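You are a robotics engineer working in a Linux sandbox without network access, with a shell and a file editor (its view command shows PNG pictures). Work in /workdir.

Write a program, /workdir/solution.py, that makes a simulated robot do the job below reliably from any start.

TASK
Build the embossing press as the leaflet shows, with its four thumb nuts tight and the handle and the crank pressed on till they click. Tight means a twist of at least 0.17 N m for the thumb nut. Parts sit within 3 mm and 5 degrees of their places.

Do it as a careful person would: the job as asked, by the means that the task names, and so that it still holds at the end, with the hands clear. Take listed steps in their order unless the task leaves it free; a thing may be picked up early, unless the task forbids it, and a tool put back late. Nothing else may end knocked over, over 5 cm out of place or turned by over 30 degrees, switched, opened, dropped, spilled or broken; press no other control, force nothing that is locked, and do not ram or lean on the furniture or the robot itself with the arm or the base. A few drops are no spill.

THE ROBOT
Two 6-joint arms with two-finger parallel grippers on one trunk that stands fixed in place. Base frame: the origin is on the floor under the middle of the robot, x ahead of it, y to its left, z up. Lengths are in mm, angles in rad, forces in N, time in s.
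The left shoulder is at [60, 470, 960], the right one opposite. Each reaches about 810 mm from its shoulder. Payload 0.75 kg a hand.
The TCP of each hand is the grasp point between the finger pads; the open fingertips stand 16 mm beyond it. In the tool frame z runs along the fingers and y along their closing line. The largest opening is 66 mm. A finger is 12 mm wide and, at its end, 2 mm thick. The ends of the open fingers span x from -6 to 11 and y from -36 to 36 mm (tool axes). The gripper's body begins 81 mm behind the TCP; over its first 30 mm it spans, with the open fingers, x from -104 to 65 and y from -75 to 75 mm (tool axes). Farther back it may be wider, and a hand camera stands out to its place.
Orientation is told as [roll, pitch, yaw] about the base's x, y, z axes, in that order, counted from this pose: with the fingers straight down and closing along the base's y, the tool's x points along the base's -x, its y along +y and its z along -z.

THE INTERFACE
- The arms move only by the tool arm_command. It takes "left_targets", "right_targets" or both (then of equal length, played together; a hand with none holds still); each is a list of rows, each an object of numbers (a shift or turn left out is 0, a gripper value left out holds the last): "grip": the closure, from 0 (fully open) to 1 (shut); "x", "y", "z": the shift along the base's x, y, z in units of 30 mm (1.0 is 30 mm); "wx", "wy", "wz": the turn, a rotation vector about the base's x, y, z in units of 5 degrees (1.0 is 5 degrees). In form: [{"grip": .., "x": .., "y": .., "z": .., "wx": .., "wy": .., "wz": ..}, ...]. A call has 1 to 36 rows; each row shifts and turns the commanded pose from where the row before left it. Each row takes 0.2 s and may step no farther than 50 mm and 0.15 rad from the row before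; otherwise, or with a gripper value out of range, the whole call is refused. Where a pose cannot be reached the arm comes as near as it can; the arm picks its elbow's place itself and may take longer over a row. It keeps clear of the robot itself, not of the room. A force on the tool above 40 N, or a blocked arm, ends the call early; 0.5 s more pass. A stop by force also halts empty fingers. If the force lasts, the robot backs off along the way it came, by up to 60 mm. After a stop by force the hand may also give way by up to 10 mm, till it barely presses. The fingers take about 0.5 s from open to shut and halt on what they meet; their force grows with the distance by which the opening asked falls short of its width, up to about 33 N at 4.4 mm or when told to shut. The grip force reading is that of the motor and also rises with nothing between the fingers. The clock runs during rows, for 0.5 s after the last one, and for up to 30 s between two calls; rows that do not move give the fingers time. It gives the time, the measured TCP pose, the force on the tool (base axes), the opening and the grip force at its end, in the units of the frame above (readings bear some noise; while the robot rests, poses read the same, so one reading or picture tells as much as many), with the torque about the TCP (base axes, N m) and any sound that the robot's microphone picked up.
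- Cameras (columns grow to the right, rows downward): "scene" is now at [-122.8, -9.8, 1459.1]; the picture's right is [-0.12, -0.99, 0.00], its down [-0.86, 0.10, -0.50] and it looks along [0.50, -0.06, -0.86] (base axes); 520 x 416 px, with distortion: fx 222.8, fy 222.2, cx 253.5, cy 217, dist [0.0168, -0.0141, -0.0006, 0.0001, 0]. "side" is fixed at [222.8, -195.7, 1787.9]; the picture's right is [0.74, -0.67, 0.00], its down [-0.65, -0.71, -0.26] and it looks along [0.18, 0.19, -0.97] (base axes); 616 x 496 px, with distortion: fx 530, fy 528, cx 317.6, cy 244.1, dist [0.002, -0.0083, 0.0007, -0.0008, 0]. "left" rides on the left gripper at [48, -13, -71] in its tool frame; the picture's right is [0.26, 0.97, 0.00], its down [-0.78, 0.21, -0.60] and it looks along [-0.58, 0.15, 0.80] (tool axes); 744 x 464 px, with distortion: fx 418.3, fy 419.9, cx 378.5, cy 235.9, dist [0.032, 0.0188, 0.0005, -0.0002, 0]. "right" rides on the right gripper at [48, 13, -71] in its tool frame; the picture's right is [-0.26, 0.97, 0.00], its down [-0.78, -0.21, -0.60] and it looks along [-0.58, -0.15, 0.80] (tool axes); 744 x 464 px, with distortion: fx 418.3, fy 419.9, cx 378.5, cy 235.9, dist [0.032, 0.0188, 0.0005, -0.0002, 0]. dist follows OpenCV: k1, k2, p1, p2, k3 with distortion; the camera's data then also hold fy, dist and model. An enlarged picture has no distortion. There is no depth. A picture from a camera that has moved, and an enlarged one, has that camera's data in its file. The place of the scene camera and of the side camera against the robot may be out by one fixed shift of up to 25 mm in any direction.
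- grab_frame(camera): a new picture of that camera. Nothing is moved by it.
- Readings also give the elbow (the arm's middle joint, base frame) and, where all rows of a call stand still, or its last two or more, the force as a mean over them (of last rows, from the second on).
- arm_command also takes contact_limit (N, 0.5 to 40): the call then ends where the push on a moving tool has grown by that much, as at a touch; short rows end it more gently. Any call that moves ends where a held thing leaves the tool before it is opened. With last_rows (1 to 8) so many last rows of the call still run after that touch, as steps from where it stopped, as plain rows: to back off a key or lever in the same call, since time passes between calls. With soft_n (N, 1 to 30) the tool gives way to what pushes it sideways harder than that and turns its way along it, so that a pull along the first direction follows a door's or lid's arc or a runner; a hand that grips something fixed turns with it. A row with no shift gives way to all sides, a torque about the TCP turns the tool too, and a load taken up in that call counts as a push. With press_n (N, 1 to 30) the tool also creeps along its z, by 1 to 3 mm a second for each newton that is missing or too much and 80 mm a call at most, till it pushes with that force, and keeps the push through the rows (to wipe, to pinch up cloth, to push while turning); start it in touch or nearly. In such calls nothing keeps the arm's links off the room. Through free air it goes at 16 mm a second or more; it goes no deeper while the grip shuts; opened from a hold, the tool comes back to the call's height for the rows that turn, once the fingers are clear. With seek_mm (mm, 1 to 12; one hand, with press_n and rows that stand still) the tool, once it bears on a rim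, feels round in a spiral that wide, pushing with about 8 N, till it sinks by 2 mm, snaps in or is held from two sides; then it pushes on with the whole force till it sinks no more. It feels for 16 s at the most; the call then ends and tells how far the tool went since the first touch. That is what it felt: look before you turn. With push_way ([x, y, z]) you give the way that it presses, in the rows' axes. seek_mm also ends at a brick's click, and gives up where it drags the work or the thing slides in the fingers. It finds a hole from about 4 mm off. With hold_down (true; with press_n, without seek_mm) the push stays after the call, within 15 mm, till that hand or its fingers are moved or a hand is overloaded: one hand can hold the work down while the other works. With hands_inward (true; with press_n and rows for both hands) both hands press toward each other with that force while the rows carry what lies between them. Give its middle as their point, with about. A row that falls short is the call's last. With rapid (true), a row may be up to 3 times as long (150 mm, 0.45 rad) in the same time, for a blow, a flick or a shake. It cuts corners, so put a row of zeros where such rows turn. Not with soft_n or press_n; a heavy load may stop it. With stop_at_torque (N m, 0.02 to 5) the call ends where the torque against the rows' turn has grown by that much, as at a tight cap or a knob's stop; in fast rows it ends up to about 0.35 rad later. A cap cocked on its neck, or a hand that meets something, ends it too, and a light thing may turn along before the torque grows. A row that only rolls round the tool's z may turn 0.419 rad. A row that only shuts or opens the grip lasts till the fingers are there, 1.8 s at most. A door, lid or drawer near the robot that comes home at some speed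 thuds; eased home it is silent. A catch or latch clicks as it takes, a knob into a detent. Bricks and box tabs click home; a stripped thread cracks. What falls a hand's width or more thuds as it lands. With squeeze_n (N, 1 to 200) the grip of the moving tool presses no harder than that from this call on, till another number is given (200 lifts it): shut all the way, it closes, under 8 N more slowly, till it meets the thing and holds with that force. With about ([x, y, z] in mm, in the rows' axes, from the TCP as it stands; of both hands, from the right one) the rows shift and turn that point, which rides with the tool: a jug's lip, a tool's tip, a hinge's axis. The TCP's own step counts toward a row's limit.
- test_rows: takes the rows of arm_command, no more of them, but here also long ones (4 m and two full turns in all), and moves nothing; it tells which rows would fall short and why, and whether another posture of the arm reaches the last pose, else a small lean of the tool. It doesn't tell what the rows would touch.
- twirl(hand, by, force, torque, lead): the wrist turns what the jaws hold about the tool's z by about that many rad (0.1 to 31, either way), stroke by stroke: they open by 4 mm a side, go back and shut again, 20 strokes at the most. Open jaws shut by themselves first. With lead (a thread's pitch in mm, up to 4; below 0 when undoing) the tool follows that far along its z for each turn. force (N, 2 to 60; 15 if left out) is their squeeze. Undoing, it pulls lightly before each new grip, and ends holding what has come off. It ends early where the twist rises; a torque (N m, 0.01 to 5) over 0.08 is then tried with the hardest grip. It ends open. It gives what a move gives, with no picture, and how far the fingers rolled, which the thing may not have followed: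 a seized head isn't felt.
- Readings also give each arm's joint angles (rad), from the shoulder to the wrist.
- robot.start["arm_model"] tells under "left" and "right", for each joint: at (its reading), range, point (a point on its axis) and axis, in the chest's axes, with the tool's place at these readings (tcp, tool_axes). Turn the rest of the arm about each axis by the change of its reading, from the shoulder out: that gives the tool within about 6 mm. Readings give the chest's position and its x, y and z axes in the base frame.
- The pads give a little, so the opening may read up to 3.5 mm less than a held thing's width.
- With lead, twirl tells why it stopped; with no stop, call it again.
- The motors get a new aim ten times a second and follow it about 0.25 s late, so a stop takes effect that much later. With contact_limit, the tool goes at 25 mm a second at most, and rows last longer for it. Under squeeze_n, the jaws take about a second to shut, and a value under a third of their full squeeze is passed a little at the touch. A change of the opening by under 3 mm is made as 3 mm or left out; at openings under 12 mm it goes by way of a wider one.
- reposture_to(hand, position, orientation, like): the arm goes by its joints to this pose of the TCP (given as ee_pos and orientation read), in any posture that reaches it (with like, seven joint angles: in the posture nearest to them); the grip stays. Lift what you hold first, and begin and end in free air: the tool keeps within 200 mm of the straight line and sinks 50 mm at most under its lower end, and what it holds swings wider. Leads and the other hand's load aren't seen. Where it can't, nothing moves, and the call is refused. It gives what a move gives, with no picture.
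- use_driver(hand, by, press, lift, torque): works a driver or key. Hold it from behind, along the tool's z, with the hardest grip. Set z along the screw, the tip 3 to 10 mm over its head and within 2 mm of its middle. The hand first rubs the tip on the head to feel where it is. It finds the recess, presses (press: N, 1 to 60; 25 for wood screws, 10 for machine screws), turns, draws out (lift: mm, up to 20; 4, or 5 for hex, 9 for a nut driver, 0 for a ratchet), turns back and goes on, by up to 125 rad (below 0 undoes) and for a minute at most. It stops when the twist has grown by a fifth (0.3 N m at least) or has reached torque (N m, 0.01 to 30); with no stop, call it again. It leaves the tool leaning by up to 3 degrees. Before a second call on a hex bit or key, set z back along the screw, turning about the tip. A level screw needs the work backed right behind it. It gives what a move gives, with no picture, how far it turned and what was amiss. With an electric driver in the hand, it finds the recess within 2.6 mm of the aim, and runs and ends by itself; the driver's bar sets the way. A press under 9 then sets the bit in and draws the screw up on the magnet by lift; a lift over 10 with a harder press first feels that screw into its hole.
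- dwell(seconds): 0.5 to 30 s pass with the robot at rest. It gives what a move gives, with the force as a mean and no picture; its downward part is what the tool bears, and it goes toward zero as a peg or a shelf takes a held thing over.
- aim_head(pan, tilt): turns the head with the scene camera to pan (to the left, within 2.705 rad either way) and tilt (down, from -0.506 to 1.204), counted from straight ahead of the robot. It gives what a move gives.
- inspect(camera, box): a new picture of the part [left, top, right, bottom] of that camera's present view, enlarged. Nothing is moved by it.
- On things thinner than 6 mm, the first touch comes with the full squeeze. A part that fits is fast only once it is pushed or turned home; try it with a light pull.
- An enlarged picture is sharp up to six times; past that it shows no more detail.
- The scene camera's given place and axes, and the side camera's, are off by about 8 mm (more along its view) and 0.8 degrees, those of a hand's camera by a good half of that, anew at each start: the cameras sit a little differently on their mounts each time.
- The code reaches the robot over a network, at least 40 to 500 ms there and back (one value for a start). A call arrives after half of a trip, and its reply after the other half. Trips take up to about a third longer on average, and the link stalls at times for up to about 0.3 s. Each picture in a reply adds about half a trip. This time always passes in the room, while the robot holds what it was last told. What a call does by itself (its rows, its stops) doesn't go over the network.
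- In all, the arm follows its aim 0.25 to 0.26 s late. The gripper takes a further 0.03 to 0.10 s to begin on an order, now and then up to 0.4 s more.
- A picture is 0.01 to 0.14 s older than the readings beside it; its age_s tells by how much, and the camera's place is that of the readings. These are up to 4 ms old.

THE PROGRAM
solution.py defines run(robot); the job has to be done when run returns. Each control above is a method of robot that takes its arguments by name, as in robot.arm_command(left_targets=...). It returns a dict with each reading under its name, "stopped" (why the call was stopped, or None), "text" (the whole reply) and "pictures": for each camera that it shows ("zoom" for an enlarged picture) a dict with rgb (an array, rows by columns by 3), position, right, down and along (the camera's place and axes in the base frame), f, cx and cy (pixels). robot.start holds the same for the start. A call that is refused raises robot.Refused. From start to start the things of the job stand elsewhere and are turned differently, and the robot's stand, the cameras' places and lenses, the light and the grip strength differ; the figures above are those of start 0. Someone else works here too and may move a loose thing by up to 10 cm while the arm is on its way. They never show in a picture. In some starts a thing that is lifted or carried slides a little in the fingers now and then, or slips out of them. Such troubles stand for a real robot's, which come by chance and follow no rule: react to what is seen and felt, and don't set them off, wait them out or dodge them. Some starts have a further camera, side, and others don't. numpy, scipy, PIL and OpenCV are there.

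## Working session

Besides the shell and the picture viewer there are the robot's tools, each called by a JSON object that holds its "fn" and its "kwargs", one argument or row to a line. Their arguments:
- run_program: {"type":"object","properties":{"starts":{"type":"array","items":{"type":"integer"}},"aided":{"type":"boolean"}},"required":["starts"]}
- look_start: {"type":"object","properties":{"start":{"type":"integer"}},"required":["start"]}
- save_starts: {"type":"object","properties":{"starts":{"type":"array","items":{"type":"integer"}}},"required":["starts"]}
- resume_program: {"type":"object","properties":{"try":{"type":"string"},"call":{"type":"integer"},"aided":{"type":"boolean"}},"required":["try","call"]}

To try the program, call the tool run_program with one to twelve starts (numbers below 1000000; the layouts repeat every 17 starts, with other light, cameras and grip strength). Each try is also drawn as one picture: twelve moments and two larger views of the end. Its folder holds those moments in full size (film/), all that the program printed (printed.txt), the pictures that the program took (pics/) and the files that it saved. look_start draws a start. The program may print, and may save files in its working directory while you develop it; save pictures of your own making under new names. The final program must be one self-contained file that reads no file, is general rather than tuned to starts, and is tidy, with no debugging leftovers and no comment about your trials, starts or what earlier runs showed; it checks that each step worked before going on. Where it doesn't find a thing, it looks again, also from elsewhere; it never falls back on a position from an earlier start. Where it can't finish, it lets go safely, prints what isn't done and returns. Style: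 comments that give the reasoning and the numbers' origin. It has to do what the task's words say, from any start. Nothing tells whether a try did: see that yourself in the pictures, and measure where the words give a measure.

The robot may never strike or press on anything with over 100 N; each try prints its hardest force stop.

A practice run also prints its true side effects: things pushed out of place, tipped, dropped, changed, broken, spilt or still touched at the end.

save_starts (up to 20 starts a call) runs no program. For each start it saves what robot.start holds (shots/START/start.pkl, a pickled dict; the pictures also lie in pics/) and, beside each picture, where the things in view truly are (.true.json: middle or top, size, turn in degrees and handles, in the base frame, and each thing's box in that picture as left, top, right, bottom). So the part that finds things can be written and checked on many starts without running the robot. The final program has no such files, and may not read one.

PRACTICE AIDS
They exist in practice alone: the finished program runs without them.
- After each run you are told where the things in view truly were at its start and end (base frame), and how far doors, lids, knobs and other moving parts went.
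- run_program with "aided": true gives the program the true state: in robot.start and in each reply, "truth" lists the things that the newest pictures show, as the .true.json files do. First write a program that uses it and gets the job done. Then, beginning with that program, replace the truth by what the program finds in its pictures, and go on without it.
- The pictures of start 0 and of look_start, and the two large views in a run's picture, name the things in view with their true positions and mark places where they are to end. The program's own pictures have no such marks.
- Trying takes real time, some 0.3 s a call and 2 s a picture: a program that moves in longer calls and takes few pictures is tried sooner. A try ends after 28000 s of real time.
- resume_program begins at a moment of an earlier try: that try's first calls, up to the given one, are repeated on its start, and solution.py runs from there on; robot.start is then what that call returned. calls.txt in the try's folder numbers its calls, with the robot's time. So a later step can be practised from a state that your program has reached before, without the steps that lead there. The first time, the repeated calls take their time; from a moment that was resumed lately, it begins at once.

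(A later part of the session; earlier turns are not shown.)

```bash
cd /workdir; ls; wc -l src/*.py dev/*.py; cat src/a_geom.py
```

```text
dev
pics
runs
shots
solution.py
src
start0
v
   230 src/a_geom.py
   132 src/b_shapes.py
   321 src/c_vision.py
    68 src/d_chain.py
   106 src/e_belief.py
   177 src/f_arm.py
    86 src/g_sight.py
   128 src/h_survey.py
   256 src/i_plan.py
     6 dev/build.py
    21 dev/cal1.py
    28 dev/cal2.py
    65 dev/dims.py
    41 dev/exp0.py
   104 dev/exp1.py
    16 dev/fing.py
    59 dev/hooks.py
    42 dev/kin.py
    34 dev/lib0.py
    16 dev/mont.py
     6 dev/off.py
    40 dev/tsurvey.py
    19 dev/vis.py
  2001 total
import itertools
from contextlib import suppress

import cv2
import numpy as np
from scipy.spatial import ConvexHull
from scipy.spatial.transform import Rotation

# ----------------------------------------------------------------------------------------------
# Poses: 4 x 4 matrices in mm. A "step" is a shift and a rotation vector, both in the outer axes,
# the turn being about the pose's own origin.
# ----------------------------------------------------------------------------------------------

X, Y, Z = np.eye(3)
DEG = np.pi / 180


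def rot(vector):
    return cv2.Rodrigues(np.asarray(vector, float))[0]


def rotvec(matrix):
    return Rotation.from_matrix(matrix[:3, :3]).as_rotvec()


def norm(v):
    return np.sqrt((np.asarray(v, float) ** 2).sum(-1))


def unit(v):
    return np.asarray(v, float) / np.maximum(norm(v), 1e-9)[..., None]


def wrap(angle, period=2 * np.pi):
    return (angle + period / 2) % period - period / 2


def pose(position=(0, 0, 0), axes=None):
    T = np.eye(4)
    T[:3, 3] = position
    if axes is not None:
        T[:3, :3] = axes
    return T


def flat_pose(x, y, z, yaw=0.0):
    return pose((x, y, z), rot(Z * yaw))


def turn(vector):
    return pose(axes=rot(vector))


def yaw_of(T):
    return np.arctan2(T[1, 0], T[0, 0])


def inv(T):
    return pose(-T[:3, :3].T @ T[:3, 3], T[:3, :3].T)


def apply(T, points):
    return np.asarray(points, float) @ T[:3, :3].T + T[:3, 3]


def shifted(T, shift):
    return pose(T[:3, 3] + shift, T[:3, :3])


def stepped(T, step):
    return pose(T[:3, 3] + step[:3], rot(step[3:]) @ T[:3, :3])


def step_between(A, B):
    return np.r_[B[:3, 3] - A[:3, 3], rotvec(B[:3, :3] @ A[:3, :3].T)]


def skew(v):
    return np.array([[0, -v[2], v[1]], [v[2], 0, -v[0]], [-v[1], v[0], 0]])


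def spread(xy, z, tilt, yaw):
    """Covariance of a step from standard deviations in mm and degrees."""
    return np.diag(np.array([xy, xy, z, tilt * DEG, tilt * DEG, yaw * DEG]) ** 2)


def in_axes(R, cov):
    """The covariance of a step, after its axes have been turned by R."""
    both = np.kron(np.eye(2), R[:3, :3])
    return both @ cov @ both.T


# ----------------------------------------------------------------------------------------------
# Shapes: unions of convex solids, which give edges to look for, hide edges, and collide.
# ----------------------------------------------------------------------------------------------

class Solid:
    """A convex solid: bounding planes (outward normal, offset), and samples of its edges.

    An edge sample is [point, tangent, normal 1, normal 2, radius]. The point lies on the axis of
    the edge's rounding, so the side of a rod is just an edge with no faces and a large radius.
    """

    def __init__(self, planes, edges, corners, colour):
        self.planes = np.asarray(planes, float)
        self.edges = np.asarray(edges, float).reshape(-1, 13)
        self.corners = np.asarray(corners, float)
        self.colour = colour
        self.middle = self.corners.mean(0)
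        self.reach = norm(self.corners - self.middle).max()

    def moved(self, T):
        R = T[:3, :3]
        normals = self.planes[:, :3] @ R.T
        edges = self.edges.copy()
        edges[:, :12] = (edges[:, :12].reshape(-1, 3) @ R.T).reshape(-1, 12)
        edges[:, :3] += T[:3, 3]
        return Solid(np.c_[normals, self.planes[:, 3] + normals @ T[:3, 3]], edges,
                     apply(T, self.corners), self.colour)


def line_samples(a, b, n1, n2, radius, pitch):
    count = max(1, int(round(norm(b - a) / pitch)))
    return [np.r_[a + (b - a) * (i + 0.5) / count, unit(b - a), n1, n2, radius] for i in range(count)]


def ring_samples(centre, axis, radius, is_hole, pitch):
    """The rim of a rod or of a hole in a face whose normal is axis. A hole shows only with its face."""
    u = np.roll(axis, 1)
    v = np.cross(axis, u)
    count = max(12, int(2 * np.pi * radius / pitch))
    spokes = [u * np.cos(a) + v * np.sin(a) for a in (np.arange(count) + 0.5) * 2 * np.pi / count]
    return [np.r_[centre + radius * s, np.cross(axis, s), axis, axis if is_hole else s, 0] for s in spokes]


def box(xs, ys, zs, colour, rounding=0.2, holes=(), pitch=2.0):
    """A box with rounded edges; holes are (x, y, radius) and go through it along z."""
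    lo, hi = np.sort(np.array([xs, ys, zs], float), axis=1).T
    ends = np.array([lo + rounding, hi - rounding])
    edges = []
    for along, i, j in itertools.product(range(3), (0, 1), (0, 1)):
        first, second = (along + 1) % 3, (along + 2) % 3
        a, b = ends.copy()
        a[first] = b[first] = ends[i, first]
        a[second] = b[second] = ends[j, second]
        edges += line_samples(a, b, np.eye(3)[first] * (2 * i - 1), np.eye(3)[second] * (2 * j - 1), rounding, pitch)
    for x, y, radius in holes:
        edges += ring_samples(np.array([x, y, hi[2]]), Z, radius, True, 1.2)
        edges += ring_samples(np.array([x, y, lo[2]]), -Z, radius, True, 1.2)
    planes = np.r_[np.c_[np.eye(3), hi], np.c_[-np.eye(3), -lo]]
    return Solid(planes, edges, list(itertools.product(*zip(lo, hi))), colour)


def rod(axis, through, span, radius, colour, bevel=(0, 0), bore=0, pitch=2.0):
    """A round rod along one of the part's axes; its two ends may be bevelled, and it may be bored."""
    ends = [np.asarray(through, float) + axis * s for s in span]
    edges = []
    for end, way, cut in zip(ends, (-axis, axis), bevel):
        edges += ring_samples(end, way, radius - cut, False, 0.75 * pitch)
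        if bore:
            edges += ring_samples(end, way, bore, True, 1.2)
    a, b = ends[0] + axis * bevel[0], ends[1] - axis * bevel[1]
    none = np.zeros(3)
    edges += line_samples(a, b, none, none, radius, pitch) + line_samples(b, a, none, none, radius, pitch)
    u = np.roll(axis, 1)
    spokes = [u * np.cos(k * np.pi / 6) + np.cross(axis, u) * np.sin(k * np.pi / 6) for k in range(12)]
    planes = [np.r_[s, s @ ends[0] + radius] for s in spokes]
    planes += [np.r_[-axis, -axis @ ends[0]], np.r_[axis, axis @ ends[1]]]
    return Solid(planes, edges, [end + radius * s for end in ends for s in spokes], colour)


def hull(corners, colour, pitch=1.5):
    corners = np.asarray(corners, float)
    faces = ConvexHull(corners)
    edges = []
    for i, neighbours in enumerate(faces.neighbors):
        for j in neighbours[neighbours > i]:
            n1, n2 = faces.equations[i, :3], faces.equations[j, :3]
            if n1 @ n2 < 0.97:
                a, b = corners[np.intersect1d(faces.simplices[i], faces.simplices[j])]
                edges += line_samples(a, b, n1, n2, 0, pitch)
    return Solid(np.unique(faces.equations.round(5), axis=0) * [1, 1, 1, -1], edges, corners, colour)


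def depth_in(solids, points):
    """How deep each point lies in the union; outside it is minus the distance, underrated at corners."""
    depth = np.full(len(points), -1e3)
    for solid in solids:
        depth = np.maximum(depth, (solid.planes[:, 3] - points @ solid.planes[:, :3].T).min(1))
    return depth


def hidden(solids, points, eye, owners=None, margin=-0.15):
    """Which points have a solid between them and the eye. A point's own solid doesn't count."""
    result = np.zeros(len(points), bool)
    rays = eye - points
    lengths = norm(rays)
    rays = rays / lengths[:, None]
    for index, solid in enumerate(solids):
        offset = solid.middle - points
        nearest = np.clip((offset * rays).sum(1), 0, lengths)
        near = (norm(offset - nearest[:, None] * rays) < solid.reach + margin) & ~result
        if owners is not None:
            near &= owners != index
        if not near.any():
            continue
        room = solid.planes[:, 3] + margin - points[near] @ solid.planes[:, :3].T
        rate = rays[near] @ solid.planes[:, :3].T
        rate[np.abs(rate) < 1e-9] = 1e-9
        meet = room / rate
        enter = np.maximum(np.where(rate < 0, meet, -1e9).max(1), 0.5)
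        leave = np.minimum(np.where(rate > 0, meet, 1e9).min(1), lengths[near])
        result[near] = enter < leave
    return result


def joined(*solids):
    """One part from several solids: edges that lie in a seam or inside it are dropped."""
    for solid in solids:
        e = solid.edges
        others = [s for s in solids if s is not solid]
        keep = np.ones(len(e), bool)
        for out, back in ((e[:, 6:9], e[:, 9:12]), (e[:, 9:12], e[:, 6:9])):
            keep &= depth_in(others, e[:, :3] + out * (e[:, 12:] + 0.4) + back * (e[:, 12:] - 0.4)) < 0
        solid.edges = e[keep | ((e[:, 6:9] == e[:, 9:12]).all(1))]
    return list(solids)


def placed(solids, T):
    return [solid.moved(T) for solid in solids]
```

```bash
cd /workdir; cat src/b_shapes.py
```

```text
# ----------------------------------------------------------------------------------------------
# The kit. Sizes (mm) were measured on the parts in enlarged pictures. Every part's own axes are
# those it has in the press: x along the rollers toward the crank, z up, the origin under its
# middle (rollers and crank: on the axis).
# ----------------------------------------------------------------------------------------------

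SIDES = (-1, 1)
PAIRS = list(itertools.product(SIDES, SIDES))
ORIGIN = np.zeros(3)
STUD_X, STUD_Y, STUD_TOP = 66.0, 26.0, 110.0
PLATE_TOP, PIN_TOP = 16.0, 26.3
FEED_X, FEED_Y, GUARD_X, GUARD_Y = 36.0, 39.0, -88.2, 28.0
FRAME_HEIGHT, SILL, BLOCK_HEIGHT, AXLE = 73.0, 6.0, 28.0, 22.3
TRAY_FLOOR = 6.0


def guide_lips(height, colour):
    return [box((a * 8.7, a * 11.6), (b * 12.5, b * 17), (0, height), colour, pitch=1.5) for a, b in PAIRS]


def roller(colour, radius, end):
    return [rod(X, ORIGIN, (-54, 54), radius, colour), rod(X, ORIGIN, (-80, -54), 5, "steel"),
            rod(X, ORIGIN, (54, end), 5, "steel"), rod(X, ORIGIN, (-88, -80), 15, "white")]


def tray(*holders):
    return joined(box((-155, 155), (-130, 130), (0, TRAY_FLOOR), "wood", pitch=5),
                  *[box((a * 151, a * 155), (-130, 130), (TRAY_FLOOR, 10), "wood", pitch=4) for a in SIDES],
                  *[box((-151, 151), (b * 126, b * 130), (TRAY_FLOOR, 10), "wood", pitch=4) for b in SIDES], *holders)


SHAPES = {
    "base": joined(
        box((-102, 84), (-62, 62), (2, PLATE_TOP), "teal", 2.0, pitch=3),
        *[rod(Z, (a * STUD_X, b * STUD_Y, 0), (PLATE_TOP, STUD_TOP), 2.5, "steel", (0, 0.8), pitch=3)
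          for a, b in PAIRS],
        *[rod(Z, (a * FEED_X, b * FEED_Y, 0), (PLATE_TOP, PIN_TOP), 2.3, "steel", (0, 0.8)) for a, b in PAIRS],
        *[rod(Z, (GUARD_X, b * GUARD_Y, 0), (PLATE_TOP, PIN_TOP), 2.3, "steel", (0, 0.8)) for b in SIDES]),
    "frame": joined(
        *[box((-8, 8), (b * 13.2, b * 36), (0, FRAME_HEIGHT), "teal", 0.05, [(0, b * STUD_Y, 3.3)]) for b in SIDES],
        box((-8, 8), (-13.2, 13.2), (0, SILL), "teal", 0.05)),
    "block": joined(
        box((-11.6, 11.6), (-5.6, 5.6), (0, 17.3), "bronze", pitch=1.5),
        *[box((-11.6, 11.6), (b * 5.6, b * 12.5), (0, BLOCK_HEIGHT), "bronze", pitch=1.5) for b in SIDES],
        *guide_lips(BLOCK_HEIGHT, "bronze")),
    "pad": joined(box((-11.6, 11.6), (-12.5, 12.5), (0, 10), "black", pitch=1.5), *guide_lips(10, "black")),
    "steel roller": joined(*roller("steel", 13.5, 83), rod(X, ORIGIN, (83, 99), 4, "steel", (0, 1))),
    "brass roller": joined(*roller("brass", 13.2, 80)),
    "guard": joined(
        box((-8.5, -5.5), (-20.5, 20.5), (0, 76), "red", 0.6),
        box((-5.5, 8.5), (-20.5, 20.5), (74, 76), "red", 0.6),
        *[box((-5.5, 8.5), (b * 18.5, b * 20.5), (0, 74), "red", 0.6) for b in SIDES],
        *[rod(Z, (-0.5, b * GUARD_Y, 0), (0, 14), 7, "red", bore=3.3) for b in SIDES]),
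    "feed plate": joined(
        box((-50, 50), (-22, 22), (31, 41), "white", 1.0),
        *[rod(Z, (a * FEED_X, 0, 0), (0, 31), 7, "white", bore=3.3) for a in SIDES]),
    "bridge": joined(
        box((-52, 52), (-22, 22), (0, 8), "teal", holes=[(a * 30, 0, 3.4) for a in SIDES]),
        *[box((a * 52, a * 78), (-36, 36), (0, 8), "teal", holes=[(a * STUD_X, b * STUD_Y, 3.5) for b in SIDES])
          for a in SIDES]),
    "nut": joined(rod(Z, ORIGIN, (4, 14), 12.2, "yellow", bore=3.3, pitch=1.5), rod(Z, ORIGIN, (0, 4), 6, "yellow")),
    "handle": joined(
        box((-38.2, 38.2), (-7, 7), (21.3, 31), "black", 2.5),
        *[box((a * 22.2, a * 37.8), (-7, 7), (0, 23.3), "black", 1.2) for a in SIDES],
        *[rod(Z, (a * 30, 0, 0), (-6.5, 0), 2.8, "black", (0.3, 0)) for a in SIDES]),
    "crank": joined(
        rod(X, ORIGIN, (0, 14.2), 8, "black", bore=4.3),
        box((14.2, 20.2), (-7.8, 7.8), (-41, 8), "black", 2),
        rod(X, (0, 0, -33), (20.2, 44.2), 7.8, "red", (0, 1.5))),
    "tray": tray(),
    "small parts' tray": tray(*[box((x - 6, x + 6), (b * 3.5 - 93, b * 8.5 - 93), (TRAY_FLOOR, 13), "wood")
                                for x in (68, 128) for b in SIDES]),
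    "leaflet": placed([box((0, 3), (-210, 210), (0, 310), "white", pitch=8)], turn(Y * 32 * DEG)),
    "table": [box((0, 700), (-400, 400), (-25, 0), "steel", pitch=8)],     # its origin is on the near edge
}
KIT = {"frame": 2, "guard": 1, "bridge": 1, "feed plate": 2, "brass roller": 1, "steel roller": 1, "crank": 1,
       "block": 4, "nut": 4, "handle": 1, "pad": 2}       # tall and plain ones first, as they hide the others

# Which of a part's directions can be up when it lies by itself; the first are those in which it is laid out.
RESTS = {"frame": [Z, X, Y, -Z], "block": [Z, -Z, X, Y], "pad": [Z, X, Y], "nut": [Z, -Z, X], "crank": [Y, -Y],
         "guard": [Z, X, -X, (0, 0.98, 0.2), (0, -0.98, 0.2)], "feed plate": [Z, -Z, (0, 0.9, 0.42)],
         "handle": [Y, Z, -Z]}
# The turns after which a part is as before.
HALF_TURNS = [np.eye(4), turn(Z * np.pi)]
LIKE = {"tray": HALF_TURNS, "frame": HALF_TURNS, "block": HALF_TURNS, "pad": HALF_TURNS, "feed plate": HALF_TURNS,
        "bridge": HALF_TURNS, "handle": HALF_TURNS, "nut": [turn(Z * k * np.pi / 6) for k in range(12)]}


def corners_of(solids):
    return np.concatenate([s.corners for s in solids])


def middle_of(solids):
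    corners = corners_of(solids)
    return (corners.min(0) + corners.max(0)) / 2


def resting(kind, up, place, yaw):
    """The pose of a part that lies with that direction up, its middle over the place."""
    axis = np.cross(up, Z)
    R = rot(Z * yaw) @ rot((unit(axis) if axis.any() else X) * np.arccos(unit(up)[2]))
    corners = corners_of(SHAPES[kind]) @ R.T
    low, high = corners.min(0), corners.max(0)
    return pose(place - np.r_[(low + high)[:2] / 2, low[2]], R)


TIP = 16.0      # the fingertips stand this far beyond the TCP


def finger(side):
    """A shut finger in the tool's axes, as the hand camera shows it: a wedge, its knuckle and its foot."""
    wedge = [(-1.3, 0.1, TIP), (8.6, 0.1, TIP), (-1.3, 2.05, TIP), (8.6, 2.05, TIP),
             (-26.7, 7.1, -56.7), (23.5, 7.1, -56.4), (-26.7, 18.3, -56.7), (23.5, 32.4, -56.4)]
    knuckle = [(16.3 + 11.3 * np.cos(a), y, -50.5 + 11.3 * np.sin(a))
               for a in np.linspace(-0.9, 1.3, 6) for y in (6.7, 26.5)] + [(3, 6.7, -66), (3, 26.5, -66)]
    foot = box((-30, 28), (side * 7, side * 35), (-81, -58), "black")
    return [hull(np.array(corners) * (1, side, 1), "black") for corners in (wedge, knuckle)] + [foot]


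FINGERS = {side: finger(side) for side in SIDES}


def fingers(opening, T=np.eye(4)):
    return [s for side in SIDES for s in placed(FINGERS[side], T @ pose(Y * side * opening / 2))]


# The rest of a hand: the fingers' rail, the housings on both sides, and the wrist.
PALM = [box((-40, 40), (-75, 75), (-125, -81), "black"),
        box((-104, -30), (-26, 26), (-150, -70), "black"), box((25, 68), (-35, 35), (-115, -64), "black"),
        box((-45, 45), (-45, 45), (-235, -125), "black")]
```

```bash
cd /workdir; cat src/c_vision.py
```

```text
# ----------------------------------------------------------------------------------------------
# Vision: a shape's edges are projected into a picture and drawn onto the picture's edges.
# ----------------------------------------------------------------------------------------------

# Brightness and two colour differences. A shadow changes only the first, so it weighs less.
TONES = np.array([[0.25, 0.25, 0.25], [1, -1, 0], [0.45, 0.45, -0.9]], np.float32)
# The way in which those three change where a part of each colour ends.
LEAVING = {"teal": (0, 1, 0), "red": (0, -1, 0), "black": (0.7, 0, 0), "white": (-0.7, 0, 0), "steel": (0, 0, 0),
           "bronze": (0, 0, -0.6), "yellow": (0, 0, -0.8), "brass": (0, 0, -0.8), "wood": (0, 0, -0.5)}


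class Pinhole:
    def __init__(self, T, f, centre, size):
        self.T, self.f, self.centre, self.size = T, f, np.array(centre, float), np.array(size)

    @property
    def eye(self):
        return self.T[:3, 3]

    def project(self, points):
        local = (np.asarray(points, float) - self.eye) @ self.T[:3, :3]
        return self.centre + self.f * local[..., :2] / np.maximum(local[..., 2:], 1.0)

    def on_level(self, pixels, z):
        rays = (np.asarray(pixels) - self.centre) / self.f @ self.T[:3, :2].T + self.T[:3, 2]
        return self.eye + rays * (z - self.eye[2]) / np.minimum(rays[..., 2:], -1e-3)

    def inside(self, pixels, border=4):
        return ((pixels > border) & (pixels < self.size - 1 - border)).all(-1)


class View(Pinhole):
    """An enlarged (so undistorted) picture, with the camera's pose as far as it is known."""

    def __init__(self, picture, T):
        super().__init__(T, picture["f"], (picture["cx"], picture["cy"]), picture["rgb"].shape[1::-1])
        self.rgb = np.ascontiguousarray(picture["rgb"])
        # Changes are taken relative to the level midway across an edge, so that edges in the shade
        # count like lit ones and none is shifted. The 14 grey levels keep the grain of dark areas down.
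        smooth = cv2.GaussianBlur(self.rgb.astype(np.float32), (0, 0), 1.0)
        patch = np.ones((11, 11), np.uint8)
        level = cv2.blur((cv2.dilate(smooth, patch) + cv2.erode(smooth, patch)) / 2, (5, 5)) + 14
        self.slopes = [cv2.transform(cv2.Sobel(smooth, cv2.CV_32F, *order, scale=1 / 8) / level, TONES)
                       for order in ((1, 0), (0, 1))]
        self.faint = 1.3 * np.median(norm(self.slopes[0][::3, ::3])) + 0.003      # above the picture's grain
        self._ridges, self._tints = {}, {}

    def ridges(self, cell):
        """For 8 directions, how clearly an edge runs near each cell of that many pixels (0 to 1)."""
        if cell not in self._ridges:
            gx, gy = self.slopes
            xx, xy, yy = (gx * gx).sum(2), (gx * gy).sum(2), (gy * gy).sum(2)
            floor = 3 * np.median(xx + yy)
            maps = []
            for angle in np.arange(8) * np.pi / 8:
                across = np.maximum((xx - yy) * np.cos(2 * angle) + 2 * xy * np.sin(2 * angle) - 0.6 * (xx + yy), 0)
                clear = (across / (across + 0.4 * (floor + 0.008 ** 2))).astype(np.float32)
                clear = cv2.dilate(cv2.blur(clear, (3, 3)), np.ones((cell | 1, cell | 1), np.uint8))
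                maps.append(cv2.GaussianBlur(clear[::cell, ::cell], (0, 0), 0.7))
            self._ridges[cell] = np.array(maps)
        return self._ridges[cell]

    def tint(self, colour):
        """How much each pixel is of that colour, from -1 to 1. The bounds lie between the kit's
        colours as they cluster in hue and saturation; brightness counts against the picture's median."""
        if not self._tints:
            smooth = cv2.GaussianBlur(self.rgb, (0, 0), 0.8).astype(np.float32) / 255
            h, s, v = cv2.split(cv2.cvtColor(smooth, cv2.COLOR_RGB2HSV))
            h, v = wrap(h - 140, 360) + 140, v / np.median(v)
            warm = (np.abs(h - 28) < 8) & (s > 0.3) & (s < 0.72)
            wood = np.clip(np.median(s[warm]), 0.42, 0.62) if warm.mean() > 0.03 else 0.52
            grey, yellow = ramp(s, 0.42, 0.25), ramp(h + 22 * s, 50, 54) * ramp(h, 70, 62) * ramp(s, 0.3, 0.42)
            shaded_teal = ramp(np.abs(h - 125), 85, 65) * ramp(s, 0.1, 0.2) * ramp(v, 0.7, 0.55)    # lit by the wood
            patch = np.ones((45, 45), np.uint8)     # wider than a small part
            around = np.maximum(cv2.morphologyEx(v, cv2.MORPH_CLOSE, patch), 0.9)
            self._tints = {
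                "red": ramp(np.abs(h - 2), 16, 10) * ramp(s, 0.3, 0.5), "yellow": yellow, "brass": yellow,
                "teal": ramp(np.abs(h - 178), 40, 25) * ramp(s, 0.2, 0.32) + shaded_teal,
                "wood": cv2.morphologyEx(ramp(np.abs(h - 28), 11, 7) * ramp(s, 0.27, 0.38), cv2.MORPH_CLOSE, patch),
                "bronze": ramp(h, 10, 16) * ramp(h + 22 * s, 53, 49) * ramp(s, wood + 0.07, wood + 0.19),
                "black": ramp(v / around, 0.62, 0.42) * ramp(s, 0.55, 0.35) * ramp(s * v, 0.24, 0.16),
                "white": grey * ramp(v, 0.95, 1.2), "steel": ramp(s, wood, wood - 0.15)}
        return np.minimum(2 * self._tints[colour] - 1, 1).astype(np.float32)


def ramp(values, zero, one):
    return np.clip((values - zero) / (one - zero), 0, 1)


def camera_pose(picture):
    u, _, vt = np.linalg.svd(np.array([picture["right"], picture["down"], picture["along"]], float).T)
    return pose(picture["position"], u @ vt)


class Outline:
    """The edge samples of a shape at pose T that the view should show."""

    def __init__(self, view, solids, T, screens=(), most=700):
        edges = np.concatenate([s.edges for s in solids])
        owners = np.concatenate([np.full(len(s.edges), i) for i, s in enumerate(solids)])
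        eye = apply(inv(T), view.eye)
        axis, tangent, n1, n2 = (edges[:, i:i + 3] for i in (0, 3, 6, 9))
        sight = unit(eye - axis)
        face1, face2 = (n1 * sight).sum(1), (n2 * sight).sum(1)
        is_round = norm(n1) == 0
        crease = (face1 > 0.05) & (face2 > 0.05)
        outward = unit(np.cross(tangent, sight))
        outward[(outward * (n1 + n2)).sum(1) < 0] *= -1
        points = axis + edges[:, 12:] * np.where(crease[:, None], unit(n1 + n2), outward)
        keep = (is_round | (face1 > 0.05) | (face2 > 0.05)) & (np.abs((tangent * sight).sum(1)) < 0.97)
        keep &= ~(crease & (edges[:, 12] > 0.9))        # a well rounded crease shows no sharp line
        keep &= view.inside(view.project(apply(T, points)))
        index = np.flatnonzero(keep)
        index = index[~hidden(solids, points[index], eye, owners[index])]
        if screens:
            index = index[~hidden(screens, apply(T, points[index]), view.eye, margin=0.2)]
        if len(index) > most:
            index = index[np.linspace(0, len(index) - 1, most).astype(int)]
        self.points, self.tangents, self.outward = points[index], tangent[index], outward[index]
        self.owners = owners[index]
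        self.expected = np.array([LEAVING[s.colour] for s in solids])[self.owners] * ~crease[index, None]

    def seen(self, view, T):
        """World points, their pixels, and the edges' outward normals in the picture."""
        world = apply(T, self.points)
        pixels = view.project(world)
        along = unit(view.project(world + 0.1 * self.tangents @ T[:3, :3].T) - pixels)
        normals = np.c_[-along[:, 1], along[:, 0]]
        out = view.project(world + 0.1 * self.outward @ T[:3, :3].T) - pixels
        normals[(normals * out).sum(1) < 0] *= -1
        return world, pixels, normals


def best_shift(view, pixels, normals, reach, cell):
    """The shift in pixels, within reach, that lays the outline best on edges; and its score."""
    maps = view.ridges(cell)
    n = int(np.ceil(reach / cell))
    padded = np.pad(maps, ((0, 0), (n, n + 1), (n, n + 1)))
    windows = np.lib.stride_tricks.sliding_window_view(padded, (2 * n + 1, 2 * n + 1), axis=(1, 2))
    use = view.inside(pixels, 0)
    cells = np.round(pixels[use] / cell).astype(int)
    ways = np.round(np.arctan2(normals[use, 1], normals[use, 0]) * 8 / np.pi).astype(int) % 8
    score = windows[ways, cells[:, 1], cells[:, 0]].sum(0) / max(len(pixels), 1)
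    rows, columns = np.mgrid[-n:n + 1, -n:n + 1]
    score = score * (1 - 0.12 * (rows ** 2 + columns ** 2) / max(n, 1) ** 2)    # of equals, the nearer
    row, column = np.unravel_index(score.argmax(), score.shape)
    return cell * np.array([column - n, row - n], float), score[row, column]


def edge_candidates(view, pixels, normals, reach, expected):
    """The strongest edges across each sample: their offsets in pixels and their clearness (0 to 1)."""
    offsets = np.arange(-reach - 1, reach + 2)
    along = np.c_[-normals[:, 1], normals[:, 0]]
    change = 0
    for side in (-3, -1, 1, 3):
        line = ((pixels + side * along)[:, None] + offsets[None, :, None] * normals[:, None]).astype(np.float32)
        for slopes, share in zip(view.slopes, normals.T):
            change = change + cv2.remap(slopes, line, None, cv2.INTER_LINEAR) * share[:, None, None] / 4
    plain = norm(change)
    fitting = np.maximum((change * expected[:, None]).sum(2), 0)
    slope = 0.7 * plain + 2.5 * fitting
    before, here, after = slope[:, :-2], slope[:, 1:-1], slope[:, 2:]
    peaks = np.where((here >= before) & (here > after), here, 0)
    top = np.argsort(-peaks, axis=1)[:, :4]
    before, here, after, peaks, strength = (np.take_along_axis(a, top, 1)
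                                            for a in (before, here, after, peaks, plain[:, 1:-1]))
    found = top - reach + np.clip(0.5 * (after - before) / np.maximum(2 * here - before - after, 1e-9), -0.5, 0.5)
    clearness = strength ** 2 / (strength ** 2 + view.faint ** 2) * (peaks / np.maximum(peaks[:, :1], 1e-9)) ** 0.7
    return found, clearness


def pixel_jacobian(view, world, normals, origin):
    """How far each sample moves across its edge, in pixels, for a step of the shape."""
    local = (world - view.eye) @ view.T[:3, :3]
    gradient = np.c_[normals, -(normals * local[:, :2]).sum(1) / local[:, 2]] * view.f / local[:, 2:]
    gradient = gradient @ view.T[:3, :3].T
    return np.c_[gradient, np.cross(world - origin, gradient)]


class Fit:
    """A fitted pose, the information that the picture gave on it, and how well edges were found."""

    def __init__(self, T, information=None, hits=(), owners=()):
        self.T = T
        self.information = np.zeros((6, 6)) if information is None else information
        self.hits, self.owners = np.asarray(hits), np.asarray(owners)
        self.quality = float(np.sum(hits) / max(len(hits), 25))


def refine(view, solids, T, prior, cov, screens=(), doubt=None):
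    """Robust Gauss-Newton from T, held toward the prior pose with its covariance.

    Each sample weighs the edges near it by how far the doubt about the pose lets it stray. The
    doubt shrinks from round to round, so the clear edges decide first and the crowded ones later.
    """
    stiffness = np.linalg.inv(cov)
    doubt = cov if doubt is None else doubt
    for rounds in (4, 4, 4):
        outline = Outline(view, solids, T, screens)
        count = len(outline.points)
        if count < 12:
            return Fit(T)
        world, start, normals = outline.seen(view, T)
        J = pixel_jacobian(view, world, normals, T[:3, 3])
        reach = int(np.clip(2 * np.sqrt(((J @ doubt) * J).sum(1).max()) + 3, 5, 36))
        found, clearness = edge_candidates(view, start, normals, reach, outline.expected)
        # Neighbouring samples share their errors, so all of them together count as 40 at most.
        trust = min(1.0, 40 / count)
        for _ in range(rounds):
            world = apply(T, outline.points)
            J = pixel_jacobian(view, world, normals, T[:3, 3])
            slack = 0.8 + 0.1 * view.f / norm(world - view.eye)[:, None]     # the shapes are good to 0.1 mm
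            width2 = np.minimum(((J @ doubt) * J).sum(1), reach ** 2 / 2)[:, None] + slack ** 2
            miss = found - ((view.project(world) - start) * normals).sum(1)[:, None]
            belief = clearness ** 2 * np.exp(-0.5 * miss ** 2 / width2)
            total = belief.sum(1) + 1e-9
            residual = (belief * miss).sum(1) / total
            scatter = (belief * miss ** 2).sum(1) / total
            weight = trust * total / (total + 0.15) / (0.3 * slack[:, 0] ** 2 + 0.1 * width2[:, 0] + 0.5 * scatter)
            information = J.T @ (J * weight[:, None])
            after = np.linalg.inv(information + stiffness)
            T = stepped(T, after @ (J.T @ (weight * residual) + stiffness @ step_between(T, prior)))
            doubt = 0.5 * (doubt + after)
    hits = (np.minimum(1.6 * clearness, 1) * np.exp(-0.25 * (miss / slack) ** 2)).max(1)
    return Fit(T, information, hits, outline.owners)


def rough_fit(view, solids, T, screens, reach):
    """The shift in pixels, within reach mm, that lays a shape on edges; how finely it is known; its score."""
    scale = view.f / ((apply(T, middle_of(solids)) - view.eye) @ view.T[:3, 2])
    cell = int(np.clip(round(max(reach * scale / 14, 0.6 * scale)), 2, 8))
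    outline = Outline(view, solids, T, screens, most=300)
    if len(outline.points) < 12:
        return np.zeros(2), cell, 0.0
    shift, score = best_shift(view, *outline.seen(view, T)[1:], reach * scale, cell)
    return shift, cell + 0.5 * scale, score


def locate(view, solids, prior, cov, screens=(), reach=None, keep=2):
    """Fit a shape, searching round its prior pose as widely as the doubt about it asks."""
    middle = apply(prior, middle_of(solids))
    size = norm(apply(prior, corners_of(solids)) - middle).max()
    deviation = np.sqrt(np.diag(cov))
    # The likeliest shift in space for a given shift in the picture, and the doubt about the depth that is left.
    A = np.array([view.project(middle + way) - view.project(middle) for way in np.eye(3)]).T
    gain = cov[:3, :3] @ A.T @ np.linalg.inv(A @ cov[:3, :3] @ A.T + np.eye(2))
    depth = np.sqrt(np.trace(cov[:3, :3] - gain @ A @ cov[:3, :3]))
    # Guesses lie so close that from one to the next the outline turns by 6 mm or grows by 3 %.
    pitches = np.r_[0.03 * norm(middle - view.eye), [np.clip(6 / size, 3 * DEG, 13 * DEG)] * 3]
    counts = np.minimum(2.2 * np.r_[depth, deviation[3:]] / pitches + 0.3, (1, 2, 2, 5)).astype(int)
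    guesses = []
    for steps in itertools.product(*[range(-count, count + 1) for count in counts]):
        if norm(steps / (counts + 0.6)) <= 1:
            away, *vector = steps * pitches
            T = pose(middle + away * unit(middle - view.eye), rot(vector)) @ shifted(prior, -middle)
            shift, fineness, score = rough_fit(view, solids, T, screens, reach or 1.5 + 3 * deviation[:3].max())
            guesses.append((score, shifted(T, gain @ shift)))
    guesses.sort(key=lambda guess: -guess[0])
    pinned = A @ np.c_[np.eye(3), -skew(middle - prior[:3, 3])] / fineness
    doubt = np.linalg.inv(np.linalg.inv(cov) + pinned.T @ pinned + np.linalg.inv(spread(pitches[0], pitches[0], 4, 4)))
    fits = [refine(view, solids, T, prior, cov, screens, doubt) for score, T in guesses[:keep] if score > 0]
    return max(fits, key=lambda fit: fit.quality, default=Fit(prior))


def stencil(view, solids, T, corner, shape):
    """A window of the picture in which each pixel tells which solid shows there, counted from 1."""
    labels = np.zeros(shape, np.uint8)
    eye = apply(inv(T), view.eye)
    for index in np.argsort([-norm(s.middle - eye) - s.reach for s in solids]):
        outline = cv2.convexHull((8 * (view.project(apply(T, solids[index].corners)) - corner)).astype(np.int32))
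        cv2.fillConvexPoly(labels, outline, int(index) + 1, shift=3)
    return labels


class Colours:
    """A view's colours; pixels that known things cover speak neither for nor against a shape."""

    BORDER = 250

    def __init__(self, view, screens):
        self.view, self.maps = view, {}
        self.free = np.ones(view.size[::-1], bool)
        for first in range(0, len(screens), 200):
            self.free &= stencil(view, screens[first:first + 200], np.eye(4), 0, self.free.shape) == 0

    def match(self, solids, T, reach=0):
        """Slide a shape level by up to reach pixels till its colours fill it and end at its outline.
        Gives the score (1 is perfect, an even surface gets a third at best) and the pose."""
        view = self.view
        pixels = view.project(apply(T, corners_of(solids)))
        low, high = pixels.min(0).astype(int) - 6, pixels.max(0).astype(int) + 7
        if (low - reach < -self.BORDER).any() or (high + reach > view.size + self.BORDER).any():
            return -1.0, T
        labels = stencil(view, solids, T, low, (high - low)[::-1])
        rim = cv2.dilate(labels, np.ones((9, 9), np.uint8)) * (labels == 0)
        (left, top), (right, bottom) = low - reach + self.BORDER, high + reach + self.BORDER
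        score = 0
        for colour in {s.colour for s in solids}:
            if colour not in self.maps:
                self.maps[colour] = np.pad(view.tint(colour) * self.free, self.BORDER)
            has = np.array([0] + [s.colour == colour for s in solids], np.float32)
            kernel = has[labels] / (1.5 * np.count_nonzero(labels)) - has[rim] / (3 * np.count_nonzero(rim))
            score = score + cv2.matchTemplate(self.maps[colour][top:bottom, left:right], kernel.astype(np.float32),
                                              cv2.TM_CCORR)
        _, best, _, at = cv2.minMaxLoc(score)
        middle = apply(T, corners_of(solids).mean(0))
        return best, shifted(T, view.on_level(view.project(middle) + at - reach, middle[2]) - middle)

    def patches(self, colour, size, allowed, most):
        """Pixels at which a patch of the colour, about size pixels across, stands out."""
        share = (self.view.tint(colour) + 1) / 2 * self.free
        inner, outer = int(0.7 * size) | 1, int(2.2 * size) | 1
        standing = (cv2.blur(share, (inner, inner)) - 0.8 * cv2.blur(share, (outer, outer))) * allowed
        for _ in range(most):
            _, best, _, at = cv2.minMaxLoc(standing)
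            if best < 0.2:
                break
            yield np.array(at)
            cv2.circle(standing, at, int(0.8 * size), 0, -1)
```

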